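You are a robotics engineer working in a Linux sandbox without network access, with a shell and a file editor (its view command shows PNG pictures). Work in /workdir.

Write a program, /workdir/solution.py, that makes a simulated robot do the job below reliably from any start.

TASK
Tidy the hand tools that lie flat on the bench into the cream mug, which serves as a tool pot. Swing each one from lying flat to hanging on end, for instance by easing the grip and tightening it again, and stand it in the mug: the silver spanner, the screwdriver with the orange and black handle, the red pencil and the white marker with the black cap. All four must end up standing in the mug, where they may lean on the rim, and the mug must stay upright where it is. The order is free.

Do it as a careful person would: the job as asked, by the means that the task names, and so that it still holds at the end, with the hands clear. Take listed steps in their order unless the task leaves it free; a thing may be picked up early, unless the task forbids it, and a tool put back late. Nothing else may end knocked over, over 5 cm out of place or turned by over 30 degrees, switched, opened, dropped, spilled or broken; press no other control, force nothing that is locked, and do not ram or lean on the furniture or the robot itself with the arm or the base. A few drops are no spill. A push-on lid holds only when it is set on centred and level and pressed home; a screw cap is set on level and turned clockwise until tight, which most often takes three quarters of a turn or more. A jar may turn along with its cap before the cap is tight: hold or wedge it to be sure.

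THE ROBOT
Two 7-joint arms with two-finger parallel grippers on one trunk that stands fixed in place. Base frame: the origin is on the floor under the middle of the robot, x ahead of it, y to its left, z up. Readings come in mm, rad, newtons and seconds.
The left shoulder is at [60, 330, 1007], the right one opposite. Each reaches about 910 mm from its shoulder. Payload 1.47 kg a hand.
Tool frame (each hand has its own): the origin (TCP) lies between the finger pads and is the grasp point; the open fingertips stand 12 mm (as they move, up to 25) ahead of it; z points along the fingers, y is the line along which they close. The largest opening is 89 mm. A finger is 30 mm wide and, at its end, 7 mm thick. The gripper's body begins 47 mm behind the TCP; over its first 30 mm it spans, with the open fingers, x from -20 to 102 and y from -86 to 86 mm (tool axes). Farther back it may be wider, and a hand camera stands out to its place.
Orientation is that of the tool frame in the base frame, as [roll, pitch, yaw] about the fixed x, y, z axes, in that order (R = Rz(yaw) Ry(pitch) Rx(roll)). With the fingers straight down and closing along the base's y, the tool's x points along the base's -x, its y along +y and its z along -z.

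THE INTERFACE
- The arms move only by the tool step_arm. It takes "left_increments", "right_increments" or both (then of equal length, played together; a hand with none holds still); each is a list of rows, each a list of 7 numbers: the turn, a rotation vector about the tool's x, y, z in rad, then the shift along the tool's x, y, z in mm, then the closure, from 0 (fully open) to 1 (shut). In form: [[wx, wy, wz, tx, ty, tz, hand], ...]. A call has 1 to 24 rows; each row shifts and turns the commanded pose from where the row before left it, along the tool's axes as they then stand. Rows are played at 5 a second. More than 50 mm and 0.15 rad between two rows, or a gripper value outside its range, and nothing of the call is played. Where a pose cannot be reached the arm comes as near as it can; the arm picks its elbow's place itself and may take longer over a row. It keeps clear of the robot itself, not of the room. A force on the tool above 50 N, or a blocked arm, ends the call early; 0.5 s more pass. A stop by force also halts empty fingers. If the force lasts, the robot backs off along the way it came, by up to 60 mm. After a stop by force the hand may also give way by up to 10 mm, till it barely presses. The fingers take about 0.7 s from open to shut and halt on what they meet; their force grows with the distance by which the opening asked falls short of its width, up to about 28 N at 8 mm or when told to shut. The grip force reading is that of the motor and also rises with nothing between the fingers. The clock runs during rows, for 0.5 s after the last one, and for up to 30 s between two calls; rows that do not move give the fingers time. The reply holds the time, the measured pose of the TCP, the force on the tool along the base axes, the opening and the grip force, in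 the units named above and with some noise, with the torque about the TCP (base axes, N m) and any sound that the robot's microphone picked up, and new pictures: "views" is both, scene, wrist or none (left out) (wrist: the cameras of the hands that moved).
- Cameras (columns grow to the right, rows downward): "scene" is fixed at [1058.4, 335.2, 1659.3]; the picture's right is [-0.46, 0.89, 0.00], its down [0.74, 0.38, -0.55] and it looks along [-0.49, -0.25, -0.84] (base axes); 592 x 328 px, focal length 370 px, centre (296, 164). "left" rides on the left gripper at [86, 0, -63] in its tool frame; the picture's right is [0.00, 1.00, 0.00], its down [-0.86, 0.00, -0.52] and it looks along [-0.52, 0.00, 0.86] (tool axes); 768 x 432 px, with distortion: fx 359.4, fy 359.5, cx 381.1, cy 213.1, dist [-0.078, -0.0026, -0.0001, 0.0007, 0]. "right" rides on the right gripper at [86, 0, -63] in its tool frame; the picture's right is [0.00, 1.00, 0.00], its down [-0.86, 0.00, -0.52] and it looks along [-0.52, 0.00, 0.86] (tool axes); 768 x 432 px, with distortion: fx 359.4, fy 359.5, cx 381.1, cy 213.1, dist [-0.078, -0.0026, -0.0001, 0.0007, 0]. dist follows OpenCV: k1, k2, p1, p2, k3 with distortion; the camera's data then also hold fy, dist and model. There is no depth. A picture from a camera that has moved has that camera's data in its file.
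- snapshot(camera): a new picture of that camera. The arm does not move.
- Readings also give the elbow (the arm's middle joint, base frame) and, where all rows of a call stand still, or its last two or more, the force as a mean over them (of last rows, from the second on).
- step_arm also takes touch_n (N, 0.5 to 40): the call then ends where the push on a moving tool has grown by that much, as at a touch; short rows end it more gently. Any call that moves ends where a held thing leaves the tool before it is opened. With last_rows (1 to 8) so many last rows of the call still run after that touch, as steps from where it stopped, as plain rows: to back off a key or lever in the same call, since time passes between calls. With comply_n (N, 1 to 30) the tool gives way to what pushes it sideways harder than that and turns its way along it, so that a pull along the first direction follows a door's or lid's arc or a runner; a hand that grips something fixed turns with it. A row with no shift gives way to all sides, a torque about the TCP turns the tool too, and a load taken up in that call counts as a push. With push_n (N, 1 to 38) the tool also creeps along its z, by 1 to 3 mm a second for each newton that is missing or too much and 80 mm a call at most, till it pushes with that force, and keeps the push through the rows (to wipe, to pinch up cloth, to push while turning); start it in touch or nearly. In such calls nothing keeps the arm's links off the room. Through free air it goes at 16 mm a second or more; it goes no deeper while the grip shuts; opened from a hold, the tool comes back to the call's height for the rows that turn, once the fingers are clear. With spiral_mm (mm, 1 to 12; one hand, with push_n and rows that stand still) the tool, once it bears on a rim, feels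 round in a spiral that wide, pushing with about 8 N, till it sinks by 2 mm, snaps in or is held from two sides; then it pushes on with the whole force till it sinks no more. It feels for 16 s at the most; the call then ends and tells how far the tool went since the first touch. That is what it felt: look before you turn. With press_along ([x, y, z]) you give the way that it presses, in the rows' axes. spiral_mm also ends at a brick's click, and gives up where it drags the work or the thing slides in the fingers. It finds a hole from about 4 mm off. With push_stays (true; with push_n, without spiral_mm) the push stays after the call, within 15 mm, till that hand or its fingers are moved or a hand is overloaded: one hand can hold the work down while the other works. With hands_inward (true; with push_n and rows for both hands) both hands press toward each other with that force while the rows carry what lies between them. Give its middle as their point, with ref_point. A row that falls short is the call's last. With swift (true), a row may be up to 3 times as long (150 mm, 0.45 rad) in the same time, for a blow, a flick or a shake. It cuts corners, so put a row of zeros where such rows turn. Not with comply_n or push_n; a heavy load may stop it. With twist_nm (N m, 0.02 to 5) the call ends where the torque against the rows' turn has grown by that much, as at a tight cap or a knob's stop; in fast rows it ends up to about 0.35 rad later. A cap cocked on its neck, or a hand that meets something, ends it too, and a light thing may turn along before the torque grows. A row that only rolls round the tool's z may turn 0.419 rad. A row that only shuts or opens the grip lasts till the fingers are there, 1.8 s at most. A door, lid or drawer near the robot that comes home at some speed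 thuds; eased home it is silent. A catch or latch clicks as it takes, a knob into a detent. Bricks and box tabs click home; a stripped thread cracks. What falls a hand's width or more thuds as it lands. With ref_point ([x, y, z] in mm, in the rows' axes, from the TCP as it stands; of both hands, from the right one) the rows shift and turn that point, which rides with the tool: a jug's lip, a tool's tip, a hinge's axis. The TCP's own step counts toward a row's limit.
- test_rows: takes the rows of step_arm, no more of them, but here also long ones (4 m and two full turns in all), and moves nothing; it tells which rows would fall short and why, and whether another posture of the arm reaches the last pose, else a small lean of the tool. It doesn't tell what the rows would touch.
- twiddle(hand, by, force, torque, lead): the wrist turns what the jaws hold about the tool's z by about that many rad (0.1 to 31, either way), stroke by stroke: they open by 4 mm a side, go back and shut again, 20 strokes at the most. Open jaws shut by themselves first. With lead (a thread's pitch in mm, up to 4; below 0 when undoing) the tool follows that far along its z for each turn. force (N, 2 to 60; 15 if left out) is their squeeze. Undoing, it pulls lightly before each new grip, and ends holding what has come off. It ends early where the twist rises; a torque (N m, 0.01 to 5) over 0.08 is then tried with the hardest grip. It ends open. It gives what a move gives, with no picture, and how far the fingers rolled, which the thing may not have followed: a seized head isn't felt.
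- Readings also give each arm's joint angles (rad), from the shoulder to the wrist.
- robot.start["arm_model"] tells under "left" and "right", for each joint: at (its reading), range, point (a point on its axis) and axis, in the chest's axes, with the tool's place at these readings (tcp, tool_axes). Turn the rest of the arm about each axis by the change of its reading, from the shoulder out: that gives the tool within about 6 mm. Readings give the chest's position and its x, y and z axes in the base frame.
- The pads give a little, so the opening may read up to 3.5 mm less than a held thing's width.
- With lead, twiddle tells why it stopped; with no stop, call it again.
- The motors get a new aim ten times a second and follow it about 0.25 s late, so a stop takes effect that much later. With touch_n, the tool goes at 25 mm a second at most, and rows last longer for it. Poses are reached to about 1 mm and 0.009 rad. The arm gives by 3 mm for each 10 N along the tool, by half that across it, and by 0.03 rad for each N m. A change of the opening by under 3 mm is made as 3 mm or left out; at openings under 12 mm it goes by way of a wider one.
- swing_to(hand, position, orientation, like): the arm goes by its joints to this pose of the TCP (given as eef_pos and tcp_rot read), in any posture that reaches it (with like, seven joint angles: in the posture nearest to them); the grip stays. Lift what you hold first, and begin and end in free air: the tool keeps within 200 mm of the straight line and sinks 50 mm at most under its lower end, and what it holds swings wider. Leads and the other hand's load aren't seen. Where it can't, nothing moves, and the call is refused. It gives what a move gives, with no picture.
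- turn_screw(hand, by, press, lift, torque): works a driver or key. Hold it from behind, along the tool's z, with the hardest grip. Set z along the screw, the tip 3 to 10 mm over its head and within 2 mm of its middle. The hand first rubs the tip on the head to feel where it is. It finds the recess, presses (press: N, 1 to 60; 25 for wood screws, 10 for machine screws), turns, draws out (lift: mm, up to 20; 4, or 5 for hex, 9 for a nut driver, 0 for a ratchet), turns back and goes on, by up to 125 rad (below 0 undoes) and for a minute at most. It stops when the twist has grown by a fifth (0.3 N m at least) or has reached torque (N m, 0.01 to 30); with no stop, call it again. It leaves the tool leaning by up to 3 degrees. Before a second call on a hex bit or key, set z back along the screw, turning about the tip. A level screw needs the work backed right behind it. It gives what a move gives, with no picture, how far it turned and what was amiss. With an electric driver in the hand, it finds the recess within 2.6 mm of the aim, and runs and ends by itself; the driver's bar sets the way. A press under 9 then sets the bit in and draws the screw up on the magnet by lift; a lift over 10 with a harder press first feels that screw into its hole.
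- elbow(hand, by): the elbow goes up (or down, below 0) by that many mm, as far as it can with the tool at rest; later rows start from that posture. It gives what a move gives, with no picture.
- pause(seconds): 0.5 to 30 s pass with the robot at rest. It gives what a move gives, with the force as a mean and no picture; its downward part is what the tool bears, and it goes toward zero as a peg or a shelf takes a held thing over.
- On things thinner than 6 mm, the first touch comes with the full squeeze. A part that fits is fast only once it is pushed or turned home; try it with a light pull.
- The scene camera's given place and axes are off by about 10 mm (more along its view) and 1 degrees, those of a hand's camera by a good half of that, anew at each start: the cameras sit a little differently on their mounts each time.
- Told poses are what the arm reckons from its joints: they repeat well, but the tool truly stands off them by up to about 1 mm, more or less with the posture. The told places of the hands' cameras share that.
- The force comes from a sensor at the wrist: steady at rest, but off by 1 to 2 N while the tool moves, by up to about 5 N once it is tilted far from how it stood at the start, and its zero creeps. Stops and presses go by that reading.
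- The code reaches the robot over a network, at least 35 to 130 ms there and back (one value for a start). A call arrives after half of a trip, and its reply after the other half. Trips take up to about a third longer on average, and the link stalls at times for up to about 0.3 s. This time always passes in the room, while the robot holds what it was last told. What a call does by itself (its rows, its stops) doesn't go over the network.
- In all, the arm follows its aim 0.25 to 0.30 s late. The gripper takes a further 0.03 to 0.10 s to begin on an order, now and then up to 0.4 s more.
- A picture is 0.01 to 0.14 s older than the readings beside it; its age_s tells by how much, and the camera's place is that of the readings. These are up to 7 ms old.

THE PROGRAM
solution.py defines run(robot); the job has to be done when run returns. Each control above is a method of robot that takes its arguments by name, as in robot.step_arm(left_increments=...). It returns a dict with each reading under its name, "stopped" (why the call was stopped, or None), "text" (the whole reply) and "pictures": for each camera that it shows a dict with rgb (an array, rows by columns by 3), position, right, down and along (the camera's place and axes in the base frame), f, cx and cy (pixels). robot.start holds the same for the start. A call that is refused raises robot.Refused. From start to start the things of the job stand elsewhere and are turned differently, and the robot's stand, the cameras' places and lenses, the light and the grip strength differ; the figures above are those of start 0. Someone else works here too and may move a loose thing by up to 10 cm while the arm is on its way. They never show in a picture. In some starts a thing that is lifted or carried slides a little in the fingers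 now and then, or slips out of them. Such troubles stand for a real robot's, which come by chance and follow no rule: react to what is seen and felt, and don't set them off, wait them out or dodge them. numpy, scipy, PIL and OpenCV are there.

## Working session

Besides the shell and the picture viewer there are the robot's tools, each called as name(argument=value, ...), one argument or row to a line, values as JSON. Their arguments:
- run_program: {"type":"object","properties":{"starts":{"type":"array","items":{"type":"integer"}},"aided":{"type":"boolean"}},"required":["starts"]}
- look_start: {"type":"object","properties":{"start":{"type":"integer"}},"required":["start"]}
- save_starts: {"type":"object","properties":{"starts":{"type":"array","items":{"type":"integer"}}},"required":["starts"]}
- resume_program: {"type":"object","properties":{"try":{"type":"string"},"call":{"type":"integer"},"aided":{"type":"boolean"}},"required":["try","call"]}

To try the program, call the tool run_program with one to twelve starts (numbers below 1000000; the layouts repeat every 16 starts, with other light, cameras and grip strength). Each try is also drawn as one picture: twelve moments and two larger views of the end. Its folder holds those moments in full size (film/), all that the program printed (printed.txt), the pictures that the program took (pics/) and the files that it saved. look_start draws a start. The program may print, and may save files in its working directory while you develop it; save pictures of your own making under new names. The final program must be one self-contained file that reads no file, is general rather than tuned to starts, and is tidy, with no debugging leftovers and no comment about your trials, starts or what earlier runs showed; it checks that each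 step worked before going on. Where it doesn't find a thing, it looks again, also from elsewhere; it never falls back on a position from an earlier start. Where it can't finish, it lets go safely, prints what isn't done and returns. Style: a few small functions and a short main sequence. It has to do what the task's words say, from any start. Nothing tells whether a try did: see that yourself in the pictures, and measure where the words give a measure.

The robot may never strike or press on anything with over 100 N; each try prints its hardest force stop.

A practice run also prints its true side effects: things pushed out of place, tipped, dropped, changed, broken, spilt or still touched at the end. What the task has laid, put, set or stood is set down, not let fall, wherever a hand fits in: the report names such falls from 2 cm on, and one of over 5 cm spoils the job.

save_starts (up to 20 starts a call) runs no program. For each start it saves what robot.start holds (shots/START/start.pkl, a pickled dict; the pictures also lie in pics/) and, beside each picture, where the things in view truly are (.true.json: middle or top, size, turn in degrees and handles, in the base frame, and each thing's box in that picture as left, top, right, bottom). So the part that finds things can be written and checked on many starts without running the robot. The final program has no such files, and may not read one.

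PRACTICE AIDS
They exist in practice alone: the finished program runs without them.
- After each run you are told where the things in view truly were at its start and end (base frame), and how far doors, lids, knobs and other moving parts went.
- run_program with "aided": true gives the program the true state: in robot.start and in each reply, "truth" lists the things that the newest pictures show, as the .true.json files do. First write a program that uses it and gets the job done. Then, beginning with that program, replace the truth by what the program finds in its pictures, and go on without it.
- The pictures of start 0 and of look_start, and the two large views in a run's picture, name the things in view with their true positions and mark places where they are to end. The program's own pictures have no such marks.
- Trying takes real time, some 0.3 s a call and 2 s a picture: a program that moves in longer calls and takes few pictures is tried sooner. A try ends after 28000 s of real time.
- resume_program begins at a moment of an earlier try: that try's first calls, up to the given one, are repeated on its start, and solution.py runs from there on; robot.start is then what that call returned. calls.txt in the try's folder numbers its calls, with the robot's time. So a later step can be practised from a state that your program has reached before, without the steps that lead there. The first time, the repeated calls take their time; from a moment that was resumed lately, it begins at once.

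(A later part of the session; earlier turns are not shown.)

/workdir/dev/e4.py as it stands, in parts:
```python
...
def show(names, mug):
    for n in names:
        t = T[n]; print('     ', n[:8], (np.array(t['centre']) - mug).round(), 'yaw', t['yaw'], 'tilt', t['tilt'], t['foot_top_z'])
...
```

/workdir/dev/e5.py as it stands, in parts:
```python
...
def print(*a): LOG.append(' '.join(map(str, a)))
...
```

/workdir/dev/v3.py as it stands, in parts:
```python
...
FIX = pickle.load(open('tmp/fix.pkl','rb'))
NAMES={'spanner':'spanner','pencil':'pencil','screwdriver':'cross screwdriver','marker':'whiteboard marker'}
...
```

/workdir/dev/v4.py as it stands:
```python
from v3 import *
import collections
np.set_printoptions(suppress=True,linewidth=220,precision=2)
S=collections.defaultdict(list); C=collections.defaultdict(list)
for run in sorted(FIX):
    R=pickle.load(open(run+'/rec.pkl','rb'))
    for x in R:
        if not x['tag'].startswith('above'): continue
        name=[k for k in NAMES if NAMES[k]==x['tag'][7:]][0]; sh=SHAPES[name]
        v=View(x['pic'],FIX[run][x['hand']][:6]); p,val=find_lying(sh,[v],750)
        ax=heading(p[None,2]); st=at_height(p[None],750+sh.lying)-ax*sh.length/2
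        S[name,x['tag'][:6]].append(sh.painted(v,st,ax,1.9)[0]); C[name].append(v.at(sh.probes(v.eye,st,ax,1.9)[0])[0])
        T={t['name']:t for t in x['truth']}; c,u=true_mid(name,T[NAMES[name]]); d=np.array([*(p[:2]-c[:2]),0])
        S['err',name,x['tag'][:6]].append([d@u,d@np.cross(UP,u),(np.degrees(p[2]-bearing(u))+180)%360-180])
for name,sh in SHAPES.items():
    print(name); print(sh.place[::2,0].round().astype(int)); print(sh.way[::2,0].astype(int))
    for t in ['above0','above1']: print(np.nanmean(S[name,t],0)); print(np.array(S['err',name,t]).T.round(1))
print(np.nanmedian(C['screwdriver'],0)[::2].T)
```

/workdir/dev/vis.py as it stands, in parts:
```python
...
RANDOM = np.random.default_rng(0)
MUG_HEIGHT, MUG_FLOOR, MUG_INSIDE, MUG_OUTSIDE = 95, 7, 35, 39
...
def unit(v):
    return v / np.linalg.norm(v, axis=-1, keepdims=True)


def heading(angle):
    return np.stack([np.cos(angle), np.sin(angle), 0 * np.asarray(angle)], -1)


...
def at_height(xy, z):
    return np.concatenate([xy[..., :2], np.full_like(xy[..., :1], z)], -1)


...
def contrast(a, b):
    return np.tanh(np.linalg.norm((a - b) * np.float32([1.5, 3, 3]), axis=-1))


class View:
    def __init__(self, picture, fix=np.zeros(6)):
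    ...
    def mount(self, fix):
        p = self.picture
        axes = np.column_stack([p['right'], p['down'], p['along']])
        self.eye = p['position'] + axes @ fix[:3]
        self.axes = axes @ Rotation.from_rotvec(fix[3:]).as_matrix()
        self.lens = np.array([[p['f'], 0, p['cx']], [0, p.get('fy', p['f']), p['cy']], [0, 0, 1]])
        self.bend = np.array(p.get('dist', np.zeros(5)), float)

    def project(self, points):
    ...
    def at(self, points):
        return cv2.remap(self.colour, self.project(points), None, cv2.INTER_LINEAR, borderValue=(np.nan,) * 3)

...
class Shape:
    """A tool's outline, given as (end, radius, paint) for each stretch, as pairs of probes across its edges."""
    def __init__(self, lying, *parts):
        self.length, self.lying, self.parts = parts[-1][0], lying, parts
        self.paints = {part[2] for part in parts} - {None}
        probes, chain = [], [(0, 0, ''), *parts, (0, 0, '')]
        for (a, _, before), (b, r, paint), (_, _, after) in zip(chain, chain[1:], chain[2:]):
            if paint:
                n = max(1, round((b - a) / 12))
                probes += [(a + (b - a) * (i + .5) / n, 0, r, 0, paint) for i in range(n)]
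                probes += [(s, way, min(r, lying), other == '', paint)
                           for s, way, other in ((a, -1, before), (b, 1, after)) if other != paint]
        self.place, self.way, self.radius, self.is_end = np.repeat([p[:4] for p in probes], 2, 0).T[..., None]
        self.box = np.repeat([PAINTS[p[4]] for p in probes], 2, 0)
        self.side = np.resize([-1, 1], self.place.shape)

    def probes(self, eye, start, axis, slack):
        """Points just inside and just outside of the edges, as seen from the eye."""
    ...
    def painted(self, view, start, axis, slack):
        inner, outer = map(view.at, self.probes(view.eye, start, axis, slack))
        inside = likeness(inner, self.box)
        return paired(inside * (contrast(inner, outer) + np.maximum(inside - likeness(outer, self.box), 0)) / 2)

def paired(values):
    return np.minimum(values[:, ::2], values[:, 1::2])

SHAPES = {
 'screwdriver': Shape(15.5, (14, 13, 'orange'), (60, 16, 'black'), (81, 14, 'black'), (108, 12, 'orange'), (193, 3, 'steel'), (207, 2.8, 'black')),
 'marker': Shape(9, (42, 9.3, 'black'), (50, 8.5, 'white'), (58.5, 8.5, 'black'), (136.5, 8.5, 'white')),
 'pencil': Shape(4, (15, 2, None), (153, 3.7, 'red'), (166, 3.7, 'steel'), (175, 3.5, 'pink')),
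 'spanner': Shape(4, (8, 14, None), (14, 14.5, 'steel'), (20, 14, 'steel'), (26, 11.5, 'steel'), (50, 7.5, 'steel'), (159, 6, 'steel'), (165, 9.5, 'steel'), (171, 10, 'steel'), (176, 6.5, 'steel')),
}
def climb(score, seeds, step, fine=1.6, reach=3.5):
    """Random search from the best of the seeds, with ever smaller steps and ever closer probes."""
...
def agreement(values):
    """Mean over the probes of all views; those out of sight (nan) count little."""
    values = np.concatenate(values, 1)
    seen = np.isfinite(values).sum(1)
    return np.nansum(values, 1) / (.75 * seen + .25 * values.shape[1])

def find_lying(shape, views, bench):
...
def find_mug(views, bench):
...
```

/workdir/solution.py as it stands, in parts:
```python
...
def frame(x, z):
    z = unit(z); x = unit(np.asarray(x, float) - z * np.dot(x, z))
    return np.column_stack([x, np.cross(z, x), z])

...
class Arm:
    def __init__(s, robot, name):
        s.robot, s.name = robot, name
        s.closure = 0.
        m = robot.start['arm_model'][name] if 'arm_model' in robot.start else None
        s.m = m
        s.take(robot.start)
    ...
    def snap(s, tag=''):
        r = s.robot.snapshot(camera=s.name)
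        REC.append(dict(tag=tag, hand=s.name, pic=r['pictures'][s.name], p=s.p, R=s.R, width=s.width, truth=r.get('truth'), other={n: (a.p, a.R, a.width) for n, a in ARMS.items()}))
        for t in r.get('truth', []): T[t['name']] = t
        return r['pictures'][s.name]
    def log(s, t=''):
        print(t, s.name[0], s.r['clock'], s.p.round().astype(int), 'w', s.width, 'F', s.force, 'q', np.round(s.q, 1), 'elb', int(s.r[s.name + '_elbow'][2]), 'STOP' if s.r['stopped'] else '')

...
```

```bash
cd /workdir; echo $PYTHONPATH; python3 dev/v4.py
```

```text
screwdriver
[  7   0  14  20  31  43  54  14  65  76  81  88 101  81 108 114 126 138 150 163 175 187 108 193 200 193 207]
[ 0 -1  1  0  0  0  0 -1  0  0  1  0  0 -1  1  0  0  0  0  0  0  0 -1  1  0 -1  1]
[0.14 0.   0.05 0.92 0.81 0.78 0.8  0.   0.63 0.68 0.94 0.85 0.88 0.89 0.67 0.79 0.78 0.74 0.75 0.84 0.86 0.88 0.9  0.82 0.62 0.65 0.05]
[[ 0.9 -1.1 -1.1 -1.3  1.6 -0.1  1.2]
 [-0.7 -0.2  0.7  0.1 -1.3  0.7 -0.2]
 [ 0.2 -0.7 -0.2 -0.  -0.4  0.7 -0.9]]
[0.   0.   0.   0.43 0.44 0.39 0.33 0.48 0.46 0.   0.8  0.59 0.   0.67 0.68 0.6  0.89 0.91 0.91 0.93 0.93 0.89 0.43 0.94 0.84 0.92 0.96]
[[ 2.2  6.5  0.1  2.4  7.   1.7  3.1]
 [-0.4  0.2  1.3 -0.4 -1.   0.2 -0.2]
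 [-0.5 -1.3 -0.1 -1.7  0.1  0.7 -0.6]]
marker
[  5  16  26  37   0  42  46  42  50  54  50  58  65  78  91 104 117 130  58 136]
[ 0  0  0  0 -1  1  0 -1  1  0 -1  1  0  0  0  0  0  0 -1  1]
[0.86 0.86 0.83 0.91 0.68 0.95 0.95 0.96 0.98 0.9  0.98 0.98 0.96 0.96 0.96 0.95 0.95 0.92 0.98 0.68]
[[ 2.7  0.7  1.9  1.5  2.9  1.   3. ]
 [ 0.  -1.1  1.4  0.6 -1.1  0.1  0.7]
 [ 1.7  0.1  0.8  0.6  0.2  1.3  0.3]]
[0.9  0.84 0.79 0.45 0.71 0.93 0.81 0.97 0.98 0.34 0.98 0.98 0.96 0.96 0.96 0.95 0.95 0.95 0.98 0.17]
[[-3.4 -3.1 -2.2 -4.6  2.  -2.6  4.5]
 [-0.9  0.1  1.5 -0.2 -0.7 -0.2  0.5]
 [ 1.4  0.3  1.   0.4  0.3  1.2  0.3]]
pencil
[ 21  32  44  55  67  78  90 101 113 124 136 147  15 153 160 153 166 170 166 175]
[ 0  0  0  0  0  0  0  0  0  0  0  0 -1  1  0 -1  1  0 -1  1]
[0.82 0.83 0.7  0.7  0.65 0.7  0.7  0.84 0.84 0.97 0.97 0.98 0.85 0.99 0.87 0.99 0.91 0.78 0.91 0.79]
[[-1.8 -2.3  0.  -2.2 -2.2  0.8  1.1]
 [-1.1 -0.9 -1.2 -2.3  0.3 -2.1  0.2]
 [-0.1  0.5  0.4  0.8  0.7  0.5 -0.3]]
[0.96 0.97 0.97 0.98 0.98 0.97 0.97 0.97 0.97 0.96 0.95 0.95 0.83 0.98 0.78 0.98 0.89 0.74 0.9  0.85]
[[-3.7 -1.6  2.2  0.2 -0.1 -1.2  8.7]
 [-0.4 -0.5 -0.5 -2.   0.9 -0.7 -0.2]
 [-0.4  0.2 -0.   0.4  0.2 -0.4 -0.5]]
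spanner
[ 11   8  17  23  32  44  56  68  80  92 104 117 129 141 153 162 168 174 176]
[ 0 -1  0  0  0  0  0  0  0  0  0  0  0  0  0  0  0  0  1]
[0.66 0.   0.69 0.77 0.5  0.89 0.76 0.86 0.89 0.9  0.91 0.92 0.92 0.93 0.92 0.85 0.72 0.65 0.66]
[[-0.9  0.8  1.6  2.   0.6  1.   3. ]
 [-0.2 -0.  -0.  -1.2  2.1  1.6  2.1]
 [-0.4 -0.1  0.3  0.7 -0.3 -0.1 -1. ]]
[0.56 0.   0.66 0.76 0.64 0.91 0.83 0.85 0.86 0.85 0.8  0.76 0.7  0.71 0.73 0.49 0.62 0.2  0.4 ]
[[ -5.    2.3   5.2   4.4  -0.1   3.9  23.7]
 [  0.7  -0.    0.1  -0.8   1.9   1.8   2.2]
 [ -0.9  -0.3   0.2   0.9   0.1  -0.  178.9]]
[[-0.55 -0.91 -0.92 -1.05 -1.03 -1.11 -1.18 -1.21 -1.15 -1.15 -0.84 -0.42 -0.6  -0.18 -0.55 -0.36 -0.26 -0.25 -0.01  0.11  0.03  0.04 -0.45 -0.28 -1.38 -1.34 -1.09]
 [ 0.11  0.08  0.17 -0.12 -0.12 -0.11 -0.08  0.13 -0.12 -0.01 -0.17  0.28  0.32  0.17  0.29 -0.14 -0.15 -0.16 -0.18 -0.19 -0.19 -0.19 -0.15 -0.18 -0.03 -0.04 -0.  ]
 [ 0.1   0.01  0.08 -0.17 -0.17 -0.12 -0.11  0.16 -0.18  0.04 -0.27  0.2   0.28 -0.04  0.19 -0.23 -0.24 -0.27 -0.37 -0.39 -0.34 -0.42 -0.25 -0.36  0.01  0.02  0.04]]
```

```bash
cd /workdir; sed -i "s/(14, 13, 'orange'), (60, 16, 'black'), (81, 14, 'black'), (108, 12, 'orange'), (193, 3, 'steel'), (207, 2.8, 'black')/(18, 14, 'orange'), (60, 16, 'black'), (81, 14, 'black'), (107, 12, 'orange'), (192, 3, 'steel'), (205.5, 2.8, 'black')/" dev/vis.py
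cat > dev/v5.py <<'EOF'
from v3 import *
def draw(im,v,sh,st,ax,slack=2):
    a,b=sh.probes(v.eye,st,ax,slack)
    for p,q in zip(v.project(a)[0],v.project(b)[0]): cv2.line(im,tuple((p*16).astype(int)),tuple((q*16).astype(int)),(255,0,0),1,cv2.LINE_AA,4)
if __name__=='__main__':
  ims=[]
  for run in sorted(FIX):
    R=pickle.load(open(run+'/rec.pkl','rb'))
    for x in R:
        if x['tag'] not in ('above1 spanner',): continue
        name=[k for k in NAMES if NAMES[k]==x['tag'][7:]][0]; sh=SHAPES[name]
        v=View(x['pic'],FIX[run][x['hand']][:6]); p,val=find_lying(sh,[v],750)
        ax=heading(p[None,2]); st=at_height(p[None],750+sh.lying)-ax*sh.length/2
        im=x['pic']['rgb'][...,::-1].copy(); draw(im,v,sh,st,ax); ims.append(cv2.resize(im[60:,300:460],None,fx=1.8,fy=1.8))
  cv2.imwrite('tmp/a.png',np.hstack(ims))
EOF
python3 dev/v5.py
```

```text
(no output)
```

View /workdir/tmp/a.png

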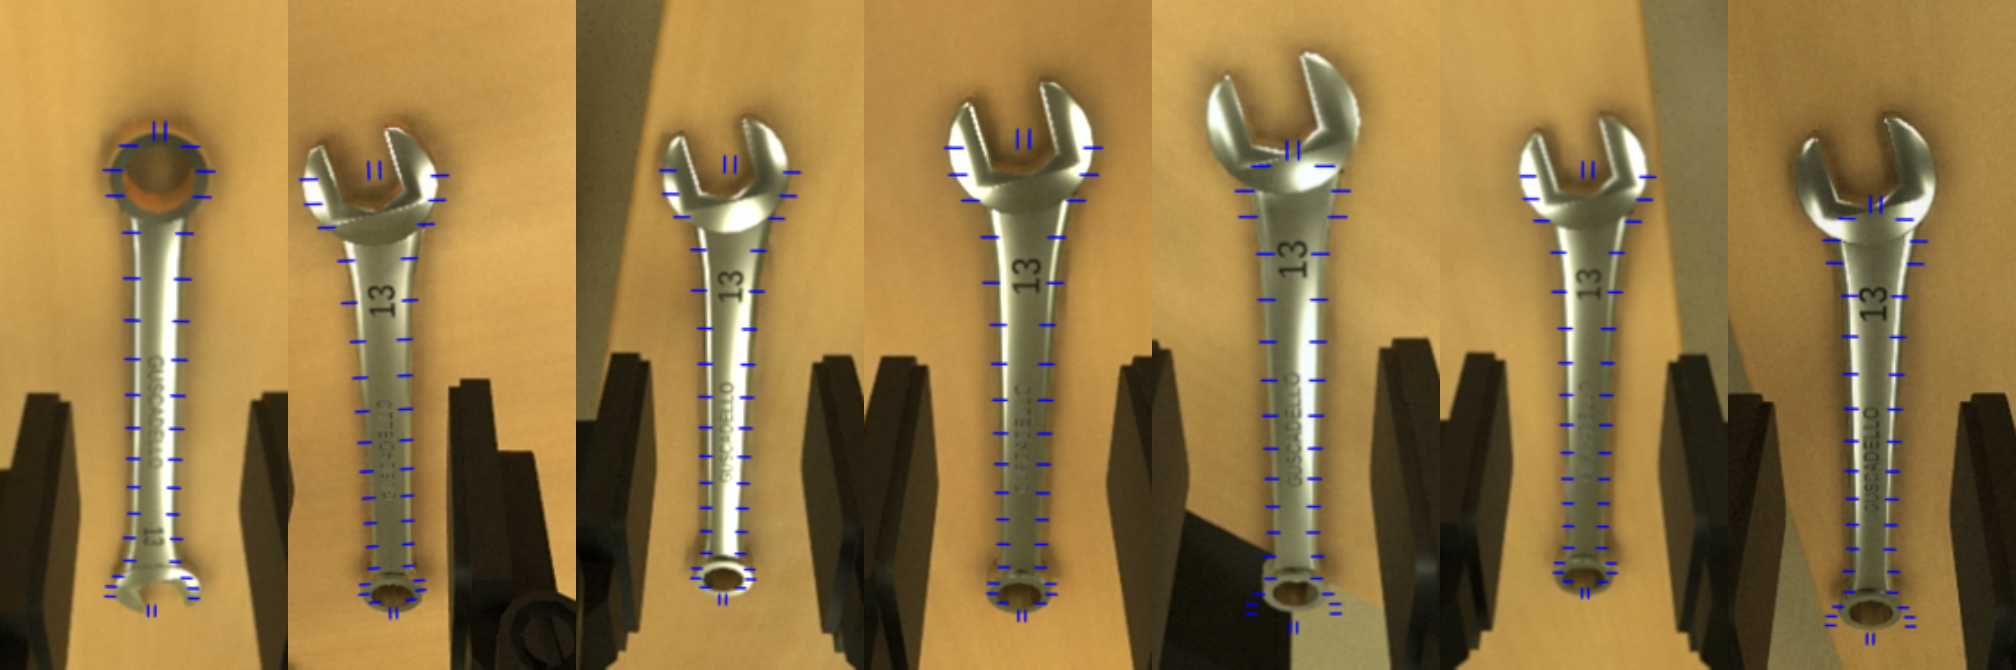

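```bash
cd /workdir; python3 - <<'EOF'
s=open('dev/vis.py').read()
s=s.replace("def __init__(self, lying, *parts):","def __init__(self, lying, *parts, marks=()):")
s=s.replace("probes, chain = [], [","probes, chain = [(s, way, lying, 0, paint) for s, way, paint in marks], [")
import re
s=re.sub(r" 'spanner': Shape.*\n",""" 'spanner': Shape(4, (4, 12, None), (7, 13, 'steel'), (10, 14, 'steel'), (14, 14.5, 'steel'), (18, 14, 'steel'), (22, 12.5, 'steel'), (45, 7.5, 'steel'), (160, 6, 'steel'), (165, 9.8, 'steel'), (170, 10.2, 'steel'), (176, 7, 'steel'), marks=[(16, -1, 'steel'), (158.5, 1, 'steel'), (172.5, -1, 'steel')]),\n""",s)
s+='''
def find_held(shape, before, after, p, R, end_up, grip, tilt):
    """Pose of a held tool: pivot about the closing axis, slide along itself, depth along the fingers."""
    outline = Shape(shape.lying, *[(b, r, 'any') for b, r, _ in shape.parts])
    def pose(x):
        up = np.column_stack([np.cos(x[:, 0]), 0 * x[:, 0], np.sin(x[:, 0])]) @ R.T
        axis = up * end_up
        return p + R[:, 2] * x[:, 2:] - axis * x[:, 1:2], axis
    def score(x, slack):
        start, axis = pose(x)
        inner, outer = (contrast(before.at(q), after.at(q)) for q in outline.probes(after.eye, start, axis, slack))
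        return agreement([paired(np.maximum(inner - outer, 0)), shape.painted(after, start, axis, slack)])
    seeds = np.array([tilt, grip, 25 - shape.lying]) + RANDOM.uniform(-1, 1, (4000, 3)) * [1.2, 40, 5]
    return climb(score, seeds, np.array([.04, 5, 2]), 2.5)

def find_standing(shape, views, mug, end_up):
    rim = mug[2] + MUG_HEIGHT
    def pose(x):
        foot, cross = mug + at_height(x[:, :2], MUG_FLOOR), mug + at_height(x[:, 2:], MUG_HEIGHT)
        up = unit(cross - foot)
        return (foot, up) if end_up > 0 else (foot + up * shape.length, -up)
    def score(x, slack):
        start, axis = pose(x)
        points = start[:, None] + axis[:, None] * shape.place[::2]
        out = []
        for view in views:
            sight = view.eye - points
            crossing = points + sight * (rim - points[..., 2:]) / sight[..., 2:]
            hidden = (points[..., 2] < rim) & (np.linalg.norm((crossing - mug)[..., :2], axis=-1) > MUG_INSIDE - 3)
            out.append(np.where(hidden, np.nan, shape.painted(view, start, axis, slack)))
        return agreement(out) * (np.linalg.norm(x.reshape(-1, 2, 2), axis=-1).max(1) < MUG_INSIDE + 2)
    seeds = (heading(RANDOM.uniform(0, 7, (6000, 2)))[..., :2] * MUG_INSIDE * RANDOM.random((6000, 2, 1)) ** .4).reshape(-1, 4)
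    x, val = climb(score, seeds, np.array([6, 6, 3, 3]), 2.5)
    return x, val, pose(x[None])
'''
open('dev/vis.py','w').write(s)
EOF
python3 dev/v4.py | grep -A14 ^spanner | tail -11
cat > dev/v6.py <<'EOF'
from v5 import *
np.set_printoptions(suppress=True,linewidth=220,precision=1)
ims=[]
for run in sorted(FIX):
    R=pickle.load(open(run+'/rec.pkl','rb')); print(run)
    for x in R: x['v']=View(x['pic'],FIX[run][x['hand']][:6])
    G={x['tag']:x for x in R}; ups={}
    for name in ['marker','screwdriver','spanner','pencil']:
        tn=NAMES[name]; sh=SHAPES[name]
        if 'swung '+tn not in G or 'empty '+tn not in G: continue
        x=G['swung '+tn]; hand='left' if x['hand']=='right' else 'right'; p,Rm,w=x['other'][hand]
        back={'marker':11,'screwdriver':78,'spanner':45,'pencil':22}[name]; res=[]
        for up in (1,-1):
            t=time.time(); y,val=find_held(sh,G['empty '+tn]['v'],x['v'],p,Rm,up,sh.length-back if up>0 else back,0); res.append((val,up,y))
        val,up,y=max(res,key=lambda r:r[0]); ups[name]=up
        upv=np.array([np.cos(y[0]),0,np.sin(y[0])])@Rm.T; ax=upv*up; st=p+Rm[:,2]*y[2]-ax*y[1]
        T={t['name']:t for t in x['truth']}
        err=Rm.T@(st+ax*(sh.length/2+(12 if name=='marker' else 0))-T[tn]['centre']) if tn in T else None
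        print('  held',name,'w',w,'val %.2f (%.2f)'%(val,min(r[0] for r in res)),up,np.degrees(y[0]).round(),y[1:],'err',err,'%.1fs'%(time.time()-t))
        im=x['pic']['rgb'][...,::-1].copy(); draw(im,x['v'],sh,st[None],ax[None]); ims.append(im[:300,270:490])
    for name in ups:
      for tags in (['left','side'],['left','side','top']):
        X=[G[t+' pencil'] for t in tags if t+' pencil' in G]; sh=SHAPES[name]; tn=NAMES[name]
        if not X: continue
        T={t['name']:t for x in X for t in x['truth']}; V=[x['v'] for x in X]
        mug=at_height(find_mug(V,750)[0],750); t=time.time()
        y,val,(st,ax)=find_standing(sh,V,mug,ups[name])
        if tn in T: print('  mug',name,len(X),'val %.2f'%val,y,'err',(st+ax*(sh.length/2+(12 if name=='marker' else 0)))[0]-T[tn]['centre'],'%.1fs'%(time.time()-t))
        else: print('  mug',name,'val %.2f absent'%val)
while len(ims)%8: ims.append(ims[0]*0)
cv2.imwrite('tmp/a.png',np.vstack([np.hstack(ims[i:i+8]) for i in range(0,len(ims),8)]))
EOF
python3 dev/v6.py
```

```text
[0.35 0.87 0.58 0.83 0.   0.91 0.84 0.8  0.7  0.27 0.8  0.32 0.57 0.76 0.87 0.89 0.9  0.9  0.91 0.93 0.88 0.84 0.75 0.58 0.69]
[[-1.1  0.3  1.9  2.   0.5  0.3  2.4]
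 [-0.2 -0.1 -0.1 -1.6  1.9  1.   1.6]
 [-0.2  0.1  0.4  0.9 -0.3  0.2 -0.5]]
[0.66 0.91 0.3  0.61 0.   0.77 0.83 0.83 0.82 0.28 0.87 0.57 0.72 0.8  0.84 0.86 0.86 0.76 0.72 0.73 0.63 0.46 0.62 0.13 0.29]
[[-4.1  3.3  3.9  3.9  2.9  2.6  8.3]
 [ 0.8 -0.1 -0.  -0.9  1.3  1.3  2.1]
 [-1.  -0.3  0.7  1.1 -0.   0.5 -0.1]]
[[-0.59 -0.91 -1.02 -1.26 -1.07 -1.02 -1.13 -1.2  -0.75 -1.15 -1.12 -0.86 -0.42 -0.6  -0.17 -0.53 -0.37 -0.26 -0.27 -0.03  0.05  0.03  0.01 -0.47 -0.07 -1.37 -1.35 -1.31]
 [ 0.11 -0.01  0.07  0.12 -0.12 -0.12 -0.1  -0.08 -0.12 -0.12 -0.   -0.16  0.28  0.32  0.18  0.3  -0.14 -0.15 -0.16 -0.18 -0.19 -0.19 -0.19 -0.15 -0.19 -0.04 -0.03 -0.03]
 [ 0.12 -0.04  0.03  0.2  -0.15 -0.15 -0.12 -0.09 -0.26 -0.17  0.07 -0.26  0.19  0.27 -0.02  0.18 -0.23 -0.24 -0.27 -0.35 -0.4  -0.35 -0.4  -0.25 -0.37  0.01  0.03  0.03]]
runs/004_start0
  held marker w 16.8 val 0.44 (0.31) 1 -0.0 [120.8  16. ] err [ 3.6  1.2 -0.7] 0.2s
  held screwdriver w 6.0 val 0.45 (0.15) 1 -9.0 [128.   18.8] err [-1.7  2.   3. ] 0.2s
  held spanner w 12.8 val 0.14 (0.13) 1 -38.0 [145.3  13.4] err [-3.5 -0.8 25.6] 0.2s
  held pencil w 7.6 val 0.64 (0.56) 1 -1.0 [151.6  23.2] err [-0.5 -0.5  1.5] 0.2s
  mug marker 2 val 0.35 [18.3  2.4 19.7  4.5] err [ 2.9 -3.1  3.2] 0.3s
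  mug marker 3 val 0.42 [13.9  5.1 17.1  5.1] err [ 0.2 -2.4  3.2] 0.4s
  mug screwdriver 2 val 0.26 [-18.4   1.7 -18.4   1. ] err [-31.   22.5   2.7] 0.4s
  mug screwdriver 3 val 0.22 [-14.   -7.3   8.6 -16.5] err [-1.3  3.8 -1. ] 0.6s
  mug spanner 2 val 0.35 [-15.5  -4.5 -17.8  -1.5] err [-7.5 19.1 11.9] 0.4s
  mug spanner 3 val 0.29 [22.8  3.6 14.4  6. ] err [24.8 26.5 11.6] 0.5s
  mug pencil 2 val 0.43 [23.2 21.5 11.6 34.7] err [9.2 3.  1.8] 0.3s
  mug pencil 3 val 0.36 [-0.7  8.3  1.8 29.1] err [-0.9 -3.1  1.1] 0.4s
runs/005_start1
  held marker w 16.7 val 0.50 (0.32) 1 -0.0 [121.4  13.8] err [ 4.4 -0.1 -2.5] 0.2s
  held screwdriver w 0.0 val 0.13 (0.12) 1 22.0 [72.8  3.2] err [272.7  33.7  65.2] 0.2s
  held spanner w 18.4 val 0.12 (0.11) -1 -30.0 [42.7 32.3] err [-7.8 -1.8  4. ] 0.2s
  held pencil w 7.1 val 0.64 (0.58) -1 0.0 [26.5 22.9] err [3.2 0.2 0.9] 0.2s
  mug marker 2 val 0.27 [-1.9  5.2 11.6 10.2] err [-7.6 -3.5  2.2] 0.3s
  mug marker 3 val 0.33 [16.   7.8 17.5 11.5] err [-0.5 -2.1  3.2] 0.4s
  mug screwdriver 2 val 0.25 [  4.8   4.4 -36.3   5.7] err [ 26.4 212.4  85.1] 0.4s
  mug screwdriver 3 val 0.17 [ 30.3 -20.7 -26.6  -7.2] err [ 40.2 199.1  77.6] 0.6s
  mug spanner 2 val 0.24 [33.5  6.2 -4.   6.6] err [44.2 56.3 26.9] 0.4s
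  mug spanner 3 val 0.31 [16.6 10.2 12.3 10.7] err [57.5 60.5 33.9] 0.5s
  mug pencil 2 val 0.73 [ 2.4 17.4  7.7 29. ] err [-1.2 -1.3  1.6] 0.3s
  mug pencil 3 val 0.46 [ 2.5 16.6  8.2 28.9] err [-0.7 -1.5  1.5] 0.4s
runs/005_start12
  held marker w 16.8 val 0.43 (0.33) 1 1.0 [124.1  20.6] err [ 1.  -0.1  3.1] 0.2s
  held screwdriver w 6.1 val 0.43 (0.13) 1 -9.0 [128.9  20.3] err [-3.2  0.6  6.4] 0.2s
  held spanner w 17.2 val 0.10 (0.09) 1 -7.0 [128.   24.2] err [-3.9  1.6  0.5] 0.2s
  held pencil w 0.0 val 0.11 (0.08) -1 -39.0 [21.4 23.4] err [215.9 170.  298.7] 0.2s
  mug marker 2 val 0.35 [34.9  5.9 25.   3. ] err [5.  1.4 2.7] 0.3s
  mug marker 3 val 0.37 [14.5 11.7 18.8  4.7] err [-2.2  3.5  2.9] 0.4s
  mug screwdriver 2 val 0.22 [-11.4  -3.5  11.4 -16.9] err [ 0.1  2.7 -2.6] 0.4s
  mug screwdriver 3 val 0.23 [ -7.3 -11.6  10.  -14.9] err [-1.1  5.7 -0.2] 0.6s
  mug spanner 2 val 0.40 [19.5  1.9 12.4 22.8] err [ 4.7  3.2 11.4] 0.3s
  mug spanner 3 val 0.29 [18.6  1.2 17.6  4.4] err [ 10.  -14.4  13.9] 0.5s
  mug pencil 2 val 0.13 [32.1 -5.4  8.4 11.9] err [ -53.2 -366.    86. ] 0.3s
  mug pencil 3 val 0.21 [ 18.3 -15.6  13.6  -7.5] err [ -48.9 -384.5   90. ] 0.4s
runs/005_start2
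  held marker w 16.8 val 0.42 (0.36) 1 2.0 [123.5  18.8] err [ 2.8 -0.8  1.2] 0.2s
  held screwdriver w 0.0 val 0.14 (0.11) -1 70.0 [36.5  5. ] err [229.9  11.6  32.9] 0.2s
  held spanner w 18.8 val 0.10 (0.08) -1 -9.0 [36.6 23.8] err [-9.5  1.1  0.5] 0.2s
  held pencil w 7.2 val 0.65 (0.60) -1 -0.0 [25.5 22.7] err [ 1.7  0.4 -0.1] 0.2s
  mug marker 2 val 0.32 [34.7  5.1 24.9  2.1] err [ 5.5 -0.2  2.7] 0.3s
  mug marker 3 val 0.35 [18.2  0.5 21.   0.7] err [ 0.4 -1.6  3.2] 0.4s
  mug screwdriver 2 val 0.20 [  4.6 -24.6 -34.1 -11.6] err [ 36.3 229.5  85.2] 0.4s
  mug screwdriver 3 val 0.15 [ 17.3 -25.3  -4.9  15.9] err [ 67.  257.8  82.7] 0.6s
  mug spanner 2 val 0.23 [ 31.3   3.  -10.6   0.4] err [ 12.1 -13.    6.4] 0.3s
  mug spanner 3 val 0.27 [18.9 -0.3 16.6  4.3] err [35.2 -9.  14.8] 0.5s
  mug pencil 2 val 0.70 [ 3.5 16.1  8.3 30. ] err [ 1.9 -1.   1.3] 0.3s
  mug pencil 3 val 0.39 [ 3.  15.6  8.1 29.4] err [ 1.7 -1.   1.3] 0.4s
runs/005_start3
  held marker w 16.8 val 0.55 (0.39) 1 -1.0 [125.5  16.1] err [-0.1 -0.  -1.2] 0.2s
  held screwdriver w 6.1 val 0.47 (0.17) 1 -9.0 [129.1  18.1] err [-2.8  0.7  3.5] 0.2s
  held spanner w 0.0 val 0.13 (0.11) -1 71.0 [ 4.1 24.1] err [217.9 -48.3  45.3] 0.2s
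  held pencil w 7.2 val 0.75 (0.73) -1 1.0 [23. 26.] err [ 0.8 -0.1  2.2] 0.2s
  mug marker 2 val 0.28 [34.4 13.  23.7  8.4] err [1.7 1.3 2.6] 0.3s
  mug marker 3 val 0.29 [19.8  7.2 21.7  6.2] err [-1.9 -1.8  3.2] 0.4s
  mug screwdriver 2 val 0.26 [-10.5  10.8  -3.3 -12.9] err [ 1.6  2.6 -2.1] 0.4s
  mug screwdriver 3 val 0.23 [ -5.1  -8.7  -4.1 -12.2] err [-0.4  5.1  1.7] 0.6s
  mug spanner 2 val 0.26 [32.8 12.5  1.9  4.8] err [  91.7 -193.2   85.7] 0.3s
  mug spanner 3 val 0.28 [21.9  7.5 17.5  9. ] err [ 105.  -190.1   90.9] 0.5s
  mug pencil 2 val 0.72 [ 3.1 18.7  8.6 31.1] err [-0.6  0.4  1.5] 0.3s
  mug pencil 3 val 0.50 [ 3.9 18.8  9.3 31.5] err [-0.3  0.1  1.4] 0.4s
runs/005_start5
  held marker w 16.7 val 0.49 (0.37) 1 2.0 [122.4  15.9] err [ 2. -0. -2.] 0.2s
  held screwdriver w 5.9 val 0.48 (0.15) 1 -9.0 [127.5  16.8] err [-2.2 -0.2  2.5] 0.2s
  held spanner w 0.0 val 0.14 (0.10) -1 65.0 [22.8  7.2] err [ 217.6 -137.3    2.9] 0.2s
  held pencil w 0.0 val 0.13 (0.10) -1 56.0 [35.1 17.5] err [236.6 -22.9  45.2] 0.2s
  mug marker 2 val 0.35 [18.1  7.8 19.9  5.4] err [-2.4  1.6  3.2] 0.3s
  mug marker 3 val 0.40 [18.5  8.2 20.3  6.7] err [-2.1  1.3  3.2] 0.4s
  mug screwdriver 2 val 0.24 [-15.6  -8.6  -5.2 -12.2] err [-0.7  5.3  0.9] 0.4s
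  mug screwdriver 3 val 0.22 [-11.9  -3.5  -5.2 -11.3] err [-1.5  4.   1.1] 0.6s
  mug spanner 2 val 0.22 [31.6  8.4 15.9  5.4] err [ 200.  -106.6   89.6] 0.3s
  mug spanner 3 val 0.28 [19.2  5.7 16.5  7.8] err [ 200.2 -105.7   90.9] 0.5s
  mug pencil 2 val 0.13 [ 35.9   5.6 -10.8 -14. ] err [  75.4 -176.3   78.8] 0.3s
  mug pencil 3 val 0.18 [ -3.2 -24.9  -4.3 -14.1] err [  75.4 -180.9   89.8] 0.4s
runs/005_start7
  held marker w 18.7 val 0.51 (0.29) -1 -1.0 [12.  14.1] err [-1.5  0.9 -1.5] 0.2s
  held screwdriver w 5.9 val 0.47 (0.13) 1 -10.0 [129.7  16. ] err [-4.   0.3  1.4] 0.2s
  held spanner w 18.7 val 0.14 (0.12) -1 -15.0 [35.9 25.9] err [-9.6  0.1  1.6] 0.2s
  held pencil w 0.0 val 0.15 (0.10) -1 67.0 [-6.3 24.7] err [229.5 123.1  97.1] 0.2s
  mug marker 2 val 0.41 [11.6  7.8 20.6 10.2] err [-4.4  3.6 -0.1] 0.3s
  mug marker 3 val 0.34 [ 6.4 16.6 21.8 10.3] err [-7.   6.9 -0.7] 0.4s
  mug screwdriver 2 val 0.28 [ 15.    8.3 -32.   12.9] err [-51.   30.2 -11.4] 0.4s
  mug screwdriver 3 val 0.25 [ -6.2  -9.9  15.7 -11.9] err [-0.5  5.1 -2.3] 0.5s
  mug spanner 2 val 0.31 [35.9  6.9 -7.9 11.4] err [ -51.  -159.7   73.7] 0.3s
  mug spanner 3 val 0.29 [20.2  6.7 13.2  9.1] err [ -35.8 -161.6   82.7] 0.5s
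  mug pencil 2 val 0.15 [28.2 -5.2 10.4 13. ] err [ -59.5 -273.6   87. ] 0.3s
  mug pencil 3 val 0.22 [ 20.4 -12.9  14.8  -5.4] err [ -57.2 -291.    90. ] 0.4s
```

View /workdir/tmp/a.png

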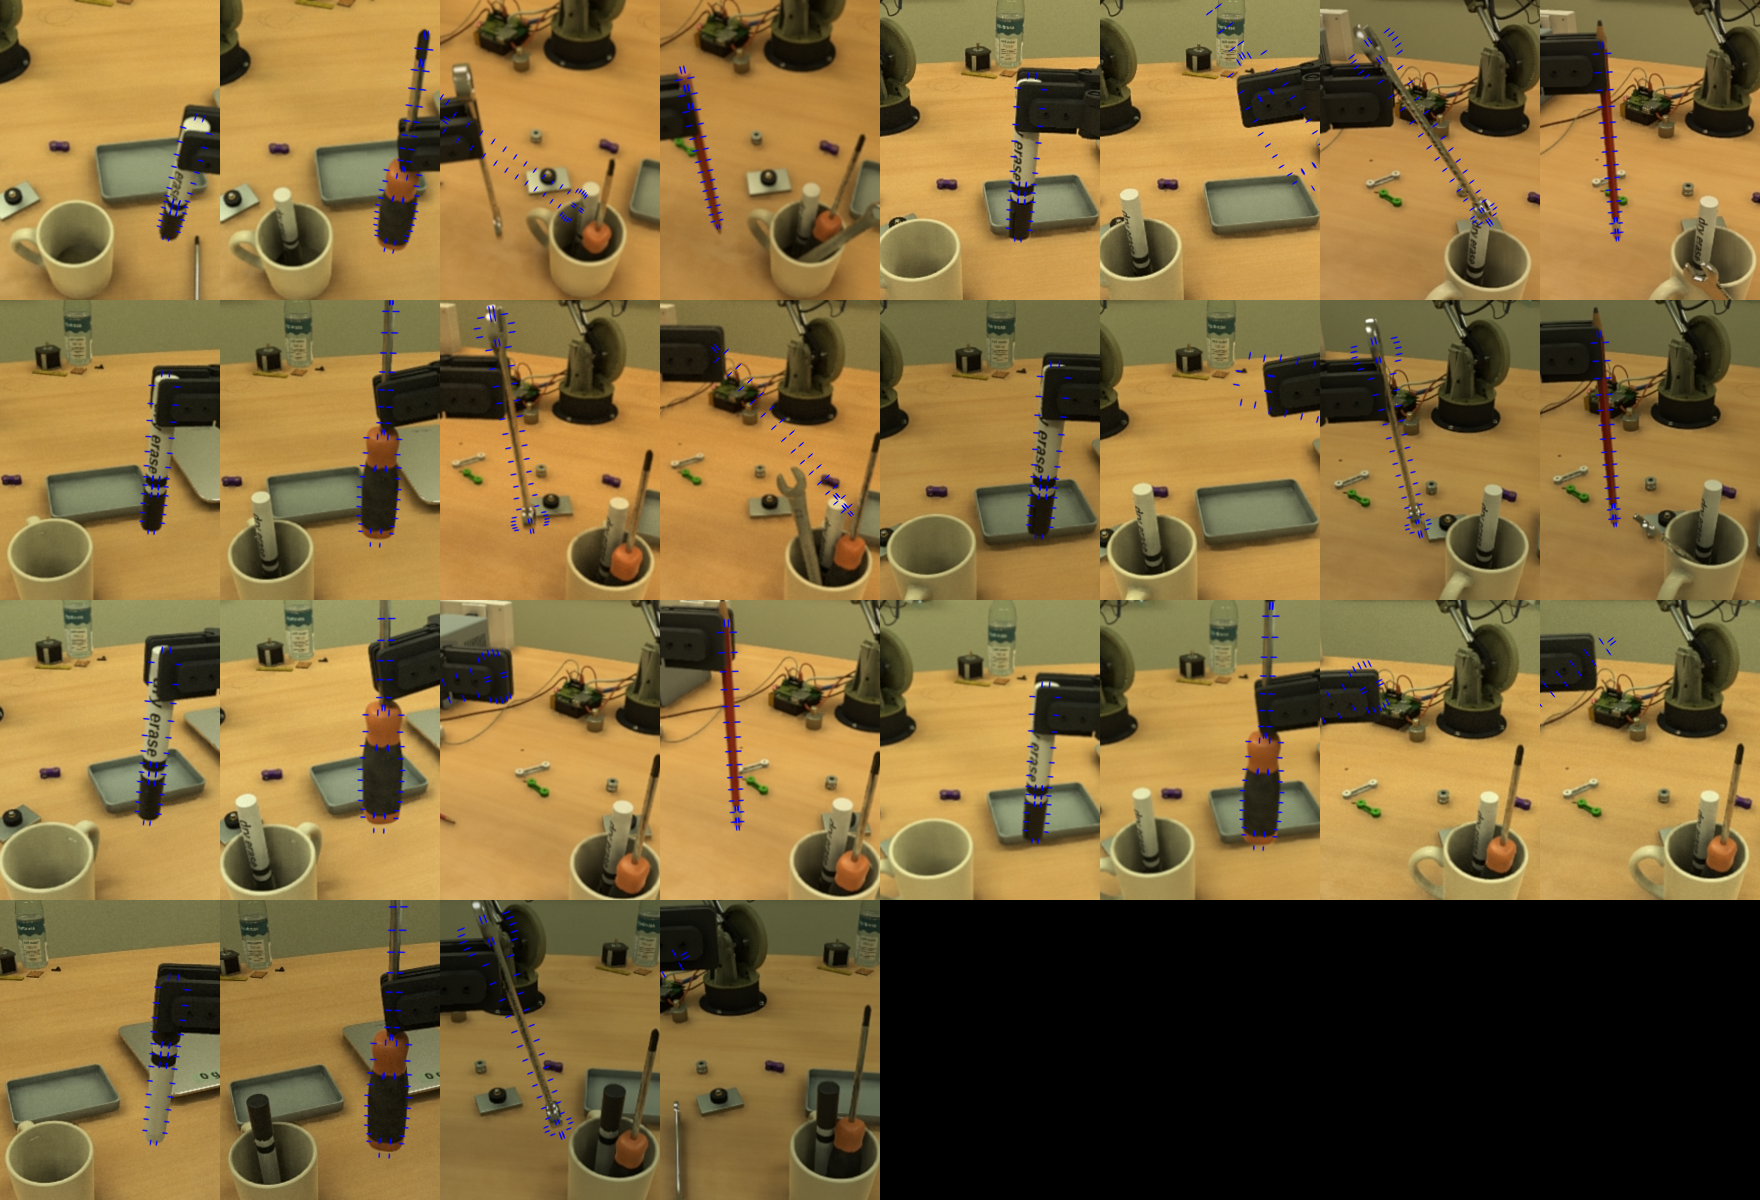

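```bash
cd /workdir; cat > dev/core.py <<'EOF'
"""Stands the marker, the screwdriver, the pencil and the spanner in the mug.

Each tool is pinched near one end, swung from lying flat to hanging by pitching the wrist, and lowered into
a free part of the mug until its foot touches the bottom. The idle hand's camera watches the hanging tool
and the mug. Lengths are in mm and angles in rad, in the base frame.
"""
from dataclasses import dataclass, field
from itertools import combinations, product

import cv2
import numpy as np
from scipy.optimize import least_squares
from scipy.spatial.transform import Rotation

UP = np.array([0., 0., 1.])
RANDOM = np.random.default_rng(0)

BENCH = 750.                 # nominal height of the bench top; every descent is guarded by touch
TRAVEL = BENCH + 260         # from here up a hand clears all that stands in the mug
MUG_HEIGHT, MUG_FLOOR, MUG_INSIDE, MUG_OUTSIDE = 95, 7, 35, 39
FINGERTIP = 25               # how far the nearly shut fingers stand ahead of the TCP
CAMERA, SIGHT = np.array([86., 0., -63.]), np.array([-.517, 0., .856])

# Boxes in (brightness, red over green, green over blue): logarithms, relative to the wood of the bench.
PAINTS = {name: np.float32(box) for name, box in {
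    'steel': [(-1.0, -.40, -.70), (.9, -.13, -.17)],
    'mirror': [(-1.3, -.40, -.70), (.9, .08, .15)],
    'white': [(-.45, -.40, -.70), (.9, -.14, -.22)],
    'cream': [(-.15, -.30, -.45), (.5, -.14, -.15)],
    'black': [(-3., -.35, -.55), (-.7, .03, .03)],
    'orange': [(-.9, .14, -.10), (.1, .42, .30)],
    'red': [(-1.6, .30, -.55), (.2, 1.4, .40)],
    'pink': [(-.8, .05, -.50), (.3, .40, -.15)]}.items()}


class Setback(Exception):
    """A step did not work out."""


# ---------------------------------------------------------------- geometry

def norm(v):
    return np.linalg.norm(v, axis=-1)


def unit(v):
    return v / norm(v)[..., None]


def wrap(angle):
    return (angle + np.pi) % (2 * np.pi) - np.pi


def heading(angle):
    return np.stack([np.cos(angle), np.sin(angle), np.zeros_like(angle)], -1)


def bearing(v):
    return np.arctan2(v[..., 1], v[..., 0])


def at_height(points, z):
    return np.concatenate([points[..., :2], np.full_like(points[..., :1], z, float)], -1)


def attitude(yaw, tilt):
    """Axes of a hand whose camera side faces `yaw`; the fingers point down at tilt 0 and level at pi / 2."""
    x = heading(yaw) * np.cos(tilt) + UP * np.sin(tilt)
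    z = heading(yaw) * np.sin(tilt) - UP * np.cos(tilt)
    return np.column_stack([x, np.cross(z, x), z])


def climb(score, seeds, step, finest):
    """Random search from the best seeds. The steps, and the slack of the probes, shrink as it goes."""
    for shrink in np.geomspace(1, .08, 9):
        slack = finest + step[0] * shrink / 2
        values = np.concatenate([score(seeds[i:i + 2000], slack) for i in range(0, len(seeds), 2000)])
        best = seeds[np.argsort(-values)[:int(20 + 130 * shrink ** 2)]]
        seeds = np.repeat(best, 12, 0) + RANDOM.normal(size=(12 * len(best), len(step))) * step * shrink
        seeds[::12] = best
    return best[0], values.max()


# ---------------------------------------------------------------- pictures

def likeness(colour, box):
    """1 inside a paint's box, fading to 0 around it."""
    inside = np.minimum(colour - box[..., 0, :], box[..., 1, :] - colour) / np.float32([.25, .08, .1])
    return np.clip(1 + inside.min(-1), 0, 1)


def contrast(a, b):
    return np.tanh(norm((a - b) * np.float32([1.5, 3, 3])))


def agreement(probes):
    """Mean of the probes of several views, for each pose. Probes out of sight are nan and count little."""
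    values = np.concatenate(probes, 1)
    return np.nansum(values, 1) / (.75 * np.isfinite(values).sum(1) + .25 * values.shape[1])


class View:
    """A hand camera's picture. `fix` is the shift and turn by which the camera sits off its told place."""

    def __init__(self, picture, fix):
        self.picture = picture
        self.lens = np.array([[picture['f'], 0, picture['cx']], [0, picture['fy'], picture['cy']], [0, 0, 1]])
        self.bend = np.array(picture['dist'], float)
        self.mount(fix)
        rgb = cv2.GaussianBlur(picture['rgb'].astype('float32'), (0, 0), .6)
        warmth = rgb[..., 0] - rgb[..., 2]
        wood = np.median(rgb[warmth >= np.percentile(warmth, 75)], 0)
        r, g, b = cv2.split(np.log((rgb / wood + .06) / 1.06).astype('float32'))
        self.colour = np.dstack([(r + g + b) / 3, r - g, g - b])
        self.colour[280:, :265] = self.colour[280:, 497:] = np.nan      # the hand's own fingers

    def mount(self, fix):
        told = np.column_stack([self.picture[axis] for axis in ('right', 'down', 'along')])
        self.eye = self.picture['position'] + told @ fix[:3]
        self.axes = told @ Rotation.from_rotvec(fix[3:]).as_matrix()

    def project(self, points):
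        x, y, z = np.moveaxis((points - self.eye) @ self.axes, -1, 0)
        x, y = x / np.maximum(z, 1), y / np.maximum(z, 1)
        k1, k2, p1, p2, k3 = self.bend
        r2 = np.minimum(x * x + y * y, 3)
        gain = 1 + r2 * (k1 + r2 * (k2 + r2 * k3)) + 2 * (p1 * y + p2 * x)
        bent = np.stack([x * gain + p2 * r2, y * gain + p1 * r2], -1)
        return (bent * self.lens.diagonal()[:2] + self.lens[:2, 2]).astype('float32')

    def rays(self, pixels):
        flat = cv2.undistortPoints(np.array(pixels, float).reshape(-1, 1, 2), self.lens, self.bend)[:, 0]
        return unit(at_height(flat, 1) @ self.axes.T)

    def at(self, points):
        """The colours seen at a table of points."""
        return cv2.remap(self.colour, self.project(points), None, cv2.INTER_LINEAR, borderValue=(np.nan,) * 3)

    def blank(self, balls):
        """Takes these balls (x, y, z, radius) out of the picture."""
        for pixel, ball in zip(self.project(balls[:, :3]), balls):
            size = (ball[3] + 2) * self.lens[0, 0] / norm(ball[:3] - self.eye)
            cv2.circle(self.colour, (int(pixel[0]), int(pixel[1])), int(size), (np.nan,) * 3, -1)

    def streaks(self, paints, z, count):
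        """Random points on long patches of these paints and the patches' headings, taken to lie at height z."""
        paint = np.nan_to_num(np.max([likeness(self.colour, PAINTS[name]) for name in paints], 0))
        gy, gx = np.gradient(cv2.GaussianBlur(paint, (0, 0), 1.5))
        cos, sin = (cv2.GaussianBlur(m, (0, 0), 7).ravel() for m in (gx * gx - gy * gy, 2 * gx * gy))
        weight = (paint.ravel() * np.hypot(cos, sin)).astype(float) + 1e-12
        picks = RANDOM.choice(paint.size, count, p=weight / weight.sum())
        pixels = np.column_stack([picks % paint.shape[1], picks // paint.shape[1]])
        along = heading(np.arctan2(sin[picks], cos[picks]) / 2 + np.pi / 2)[:, :2]
        rays = self.rays(np.vstack([pixels, pixels + 3 * along]))
        points = self.eye + rays * (z - self.eye[2]) / np.minimum(rays[:, 2:], -.05)
        return points[:count], bearing(points[count:] - points[:count])


def common_points(first, second, patch=12, reach=48):
    """Pixels in two views that show the same spots, matched on maps of the bench top."""
    grid = at_height(np.dstack(np.meshgrid(np.arange(250, 1100), np.arange(-600, 700))), BENCH)
    maps = [view.at(grid)[..., 0] for view in (first, second)]
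    shared = cv2.erode(np.isfinite(maps[0] + maps[1]).astype('uint8'), np.ones((2 * patch + 3,) * 2, 'uint8'))
    shared[:reach] = shared[-reach - 1:] = shared[:, :reach] = shared[:, -reach - 1:] = 0
    one, two = (cv2.GaussianBlur(np.nan_to_num(m), (0, 0), 1) for m in maps)
    corners = cv2.goodFeaturesToTrack(one, 120, .01, 10, mask=shared, blockSize=9)
    pairs = []
    for u, v in [] if corners is None else corners[:, 0].astype(int):
        match = cv2.matchTemplate(two[v - reach:v + reach + 1, u - reach:u + reach + 1],
                                  one[v - patch:v + patch + 1, u - patch:u + patch + 1], cv2.TM_CCOEFF_NORMED)
        _, best, _, (i, j) = cv2.minMaxLoc(match)
        if best > .85 and 0 < min(i, j) and max(i, j) < len(match) - 1:
            fine = [(a - c) / (2 * (a - 2 * b + c) - 1e-9) for a, b, c in (match[j, i - 1:i + 2], match[j - 1:j + 2, i])]
            shift = at_height(np.array([i, j]) + fine + patch - reach, 0)
            pairs.append([first.project(grid[v, u]), second.project(grid[v, u] + shift)])
    return np.array(pairs)


def calibrate(views):
    """The fix of one camera under which its rays to the same spots meet, close above the bench."""
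    matches = [(a, b, common_points(a, b)) for a, b in combinations(views, 2)]
    spread = np.array([6, 6, 15, .012, .012, .012])

    def misfit(x):
        for view in views:
            view.mount(x[:6] * spread)
        errors = [x * .7]
        for a, b, pixels in (match for match in matches if len(match[2])):
            ray, other, base = a.rays(pixels[:, 0]), b.rays(pixels[:, 1]), b.eye - a.eye
            across = np.cross(ray, other)
            height = a.eye[2] + ray[:, 2] * (np.cross(base, other) * across).sum(1) / norm(across) ** 2
            errors += [unit(across) @ base / .5, (height - BENCH - 7 - 14 * x[6]) * norm(across) / 12]
        return np.concatenate(errors)

    x = np.zeros(7)
    for tolerance in (6, 1):
        x = least_squares(misfit, x, loss='cauchy', f_scale=tolerance).x
    misfit(x)
    return x[:6] * spread


# ---------------------------------------------------------------- the things

class Outline:
    """A rod of stretches (end, radius, paint), turned into pairs of probes across its sides and paint borders."""

    def __init__(self, thickness, *parts, borders=()):
        self.thickness, self.parts, self.length = thickness, parts, parts[-1][0]
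        self.paints = sorted({part[2] for part in parts} - {None})
        probes = [(place, way, thickness / 2, False, paint) for place, way, paint in borders]
        chain = [(0, 0, 'air'), *parts, (0, 0, 'air')]
        for (start, _, before), (end, radius, paint), (_, _, after) in zip(chain, chain[1:], chain[2:]):
            if paint:
                count = max(1, round((end - start) / 12))
                probes += [(start + (end - start) * (i + .5) / count, 0, radius, False, paint) for i in range(count)]
                probes += [(place, way, min(radius, thickness / 2), other == 'air', paint)
                           for place, way, other in ((start, -1, before), (end, 1, after)) if other != paint]
        self.place, self.way, self.radius, self.is_end = np.repeat([p[:4] for p in probes], 2, 0).T[..., None]
        self.box = np.repeat([PAINTS[p[4]] for p in probes], 2, 0)
        self.side = np.resize([-1, 1], self.place.shape)

    def radius_at(self, place):
        ends, radii, _ = zip(*self.parts)
        return np.array(radii)[np.searchsorted(ends[:-1], place)]

    def probes(self, eye, start, axis, slack):
        """For each pose (start, axis): the points just inside and just outside the edges, as the eye sees them."""
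        axis = axis[:, None]
        side = unit(np.cross(axis, eye - start[:, None]))
        middle = start[:, None] + axis * self.place
        slant = (unit(eye - middle) * axis).sum(-1, keepdims=True)
        bulge = np.where(self.is_end * self.way * slant > 0, -.6, .8) * self.radius * abs(self.way)
        middle = middle + np.cross(side, axis) * bulge
        along = axis * self.way * slack / np.sqrt(1.02 - slant ** 2)
        inner, outer = (np.where(self.way, .3 * self.radius, np.maximum(self.radius + d, 0)) for d in (-slack, slack))
        return middle - along + side * self.side * inner, middle + along + side * self.side * outer

    def painted(self, view, start, axis, slack):
        """How well each pair of probes finds its paint inside and something else outside."""
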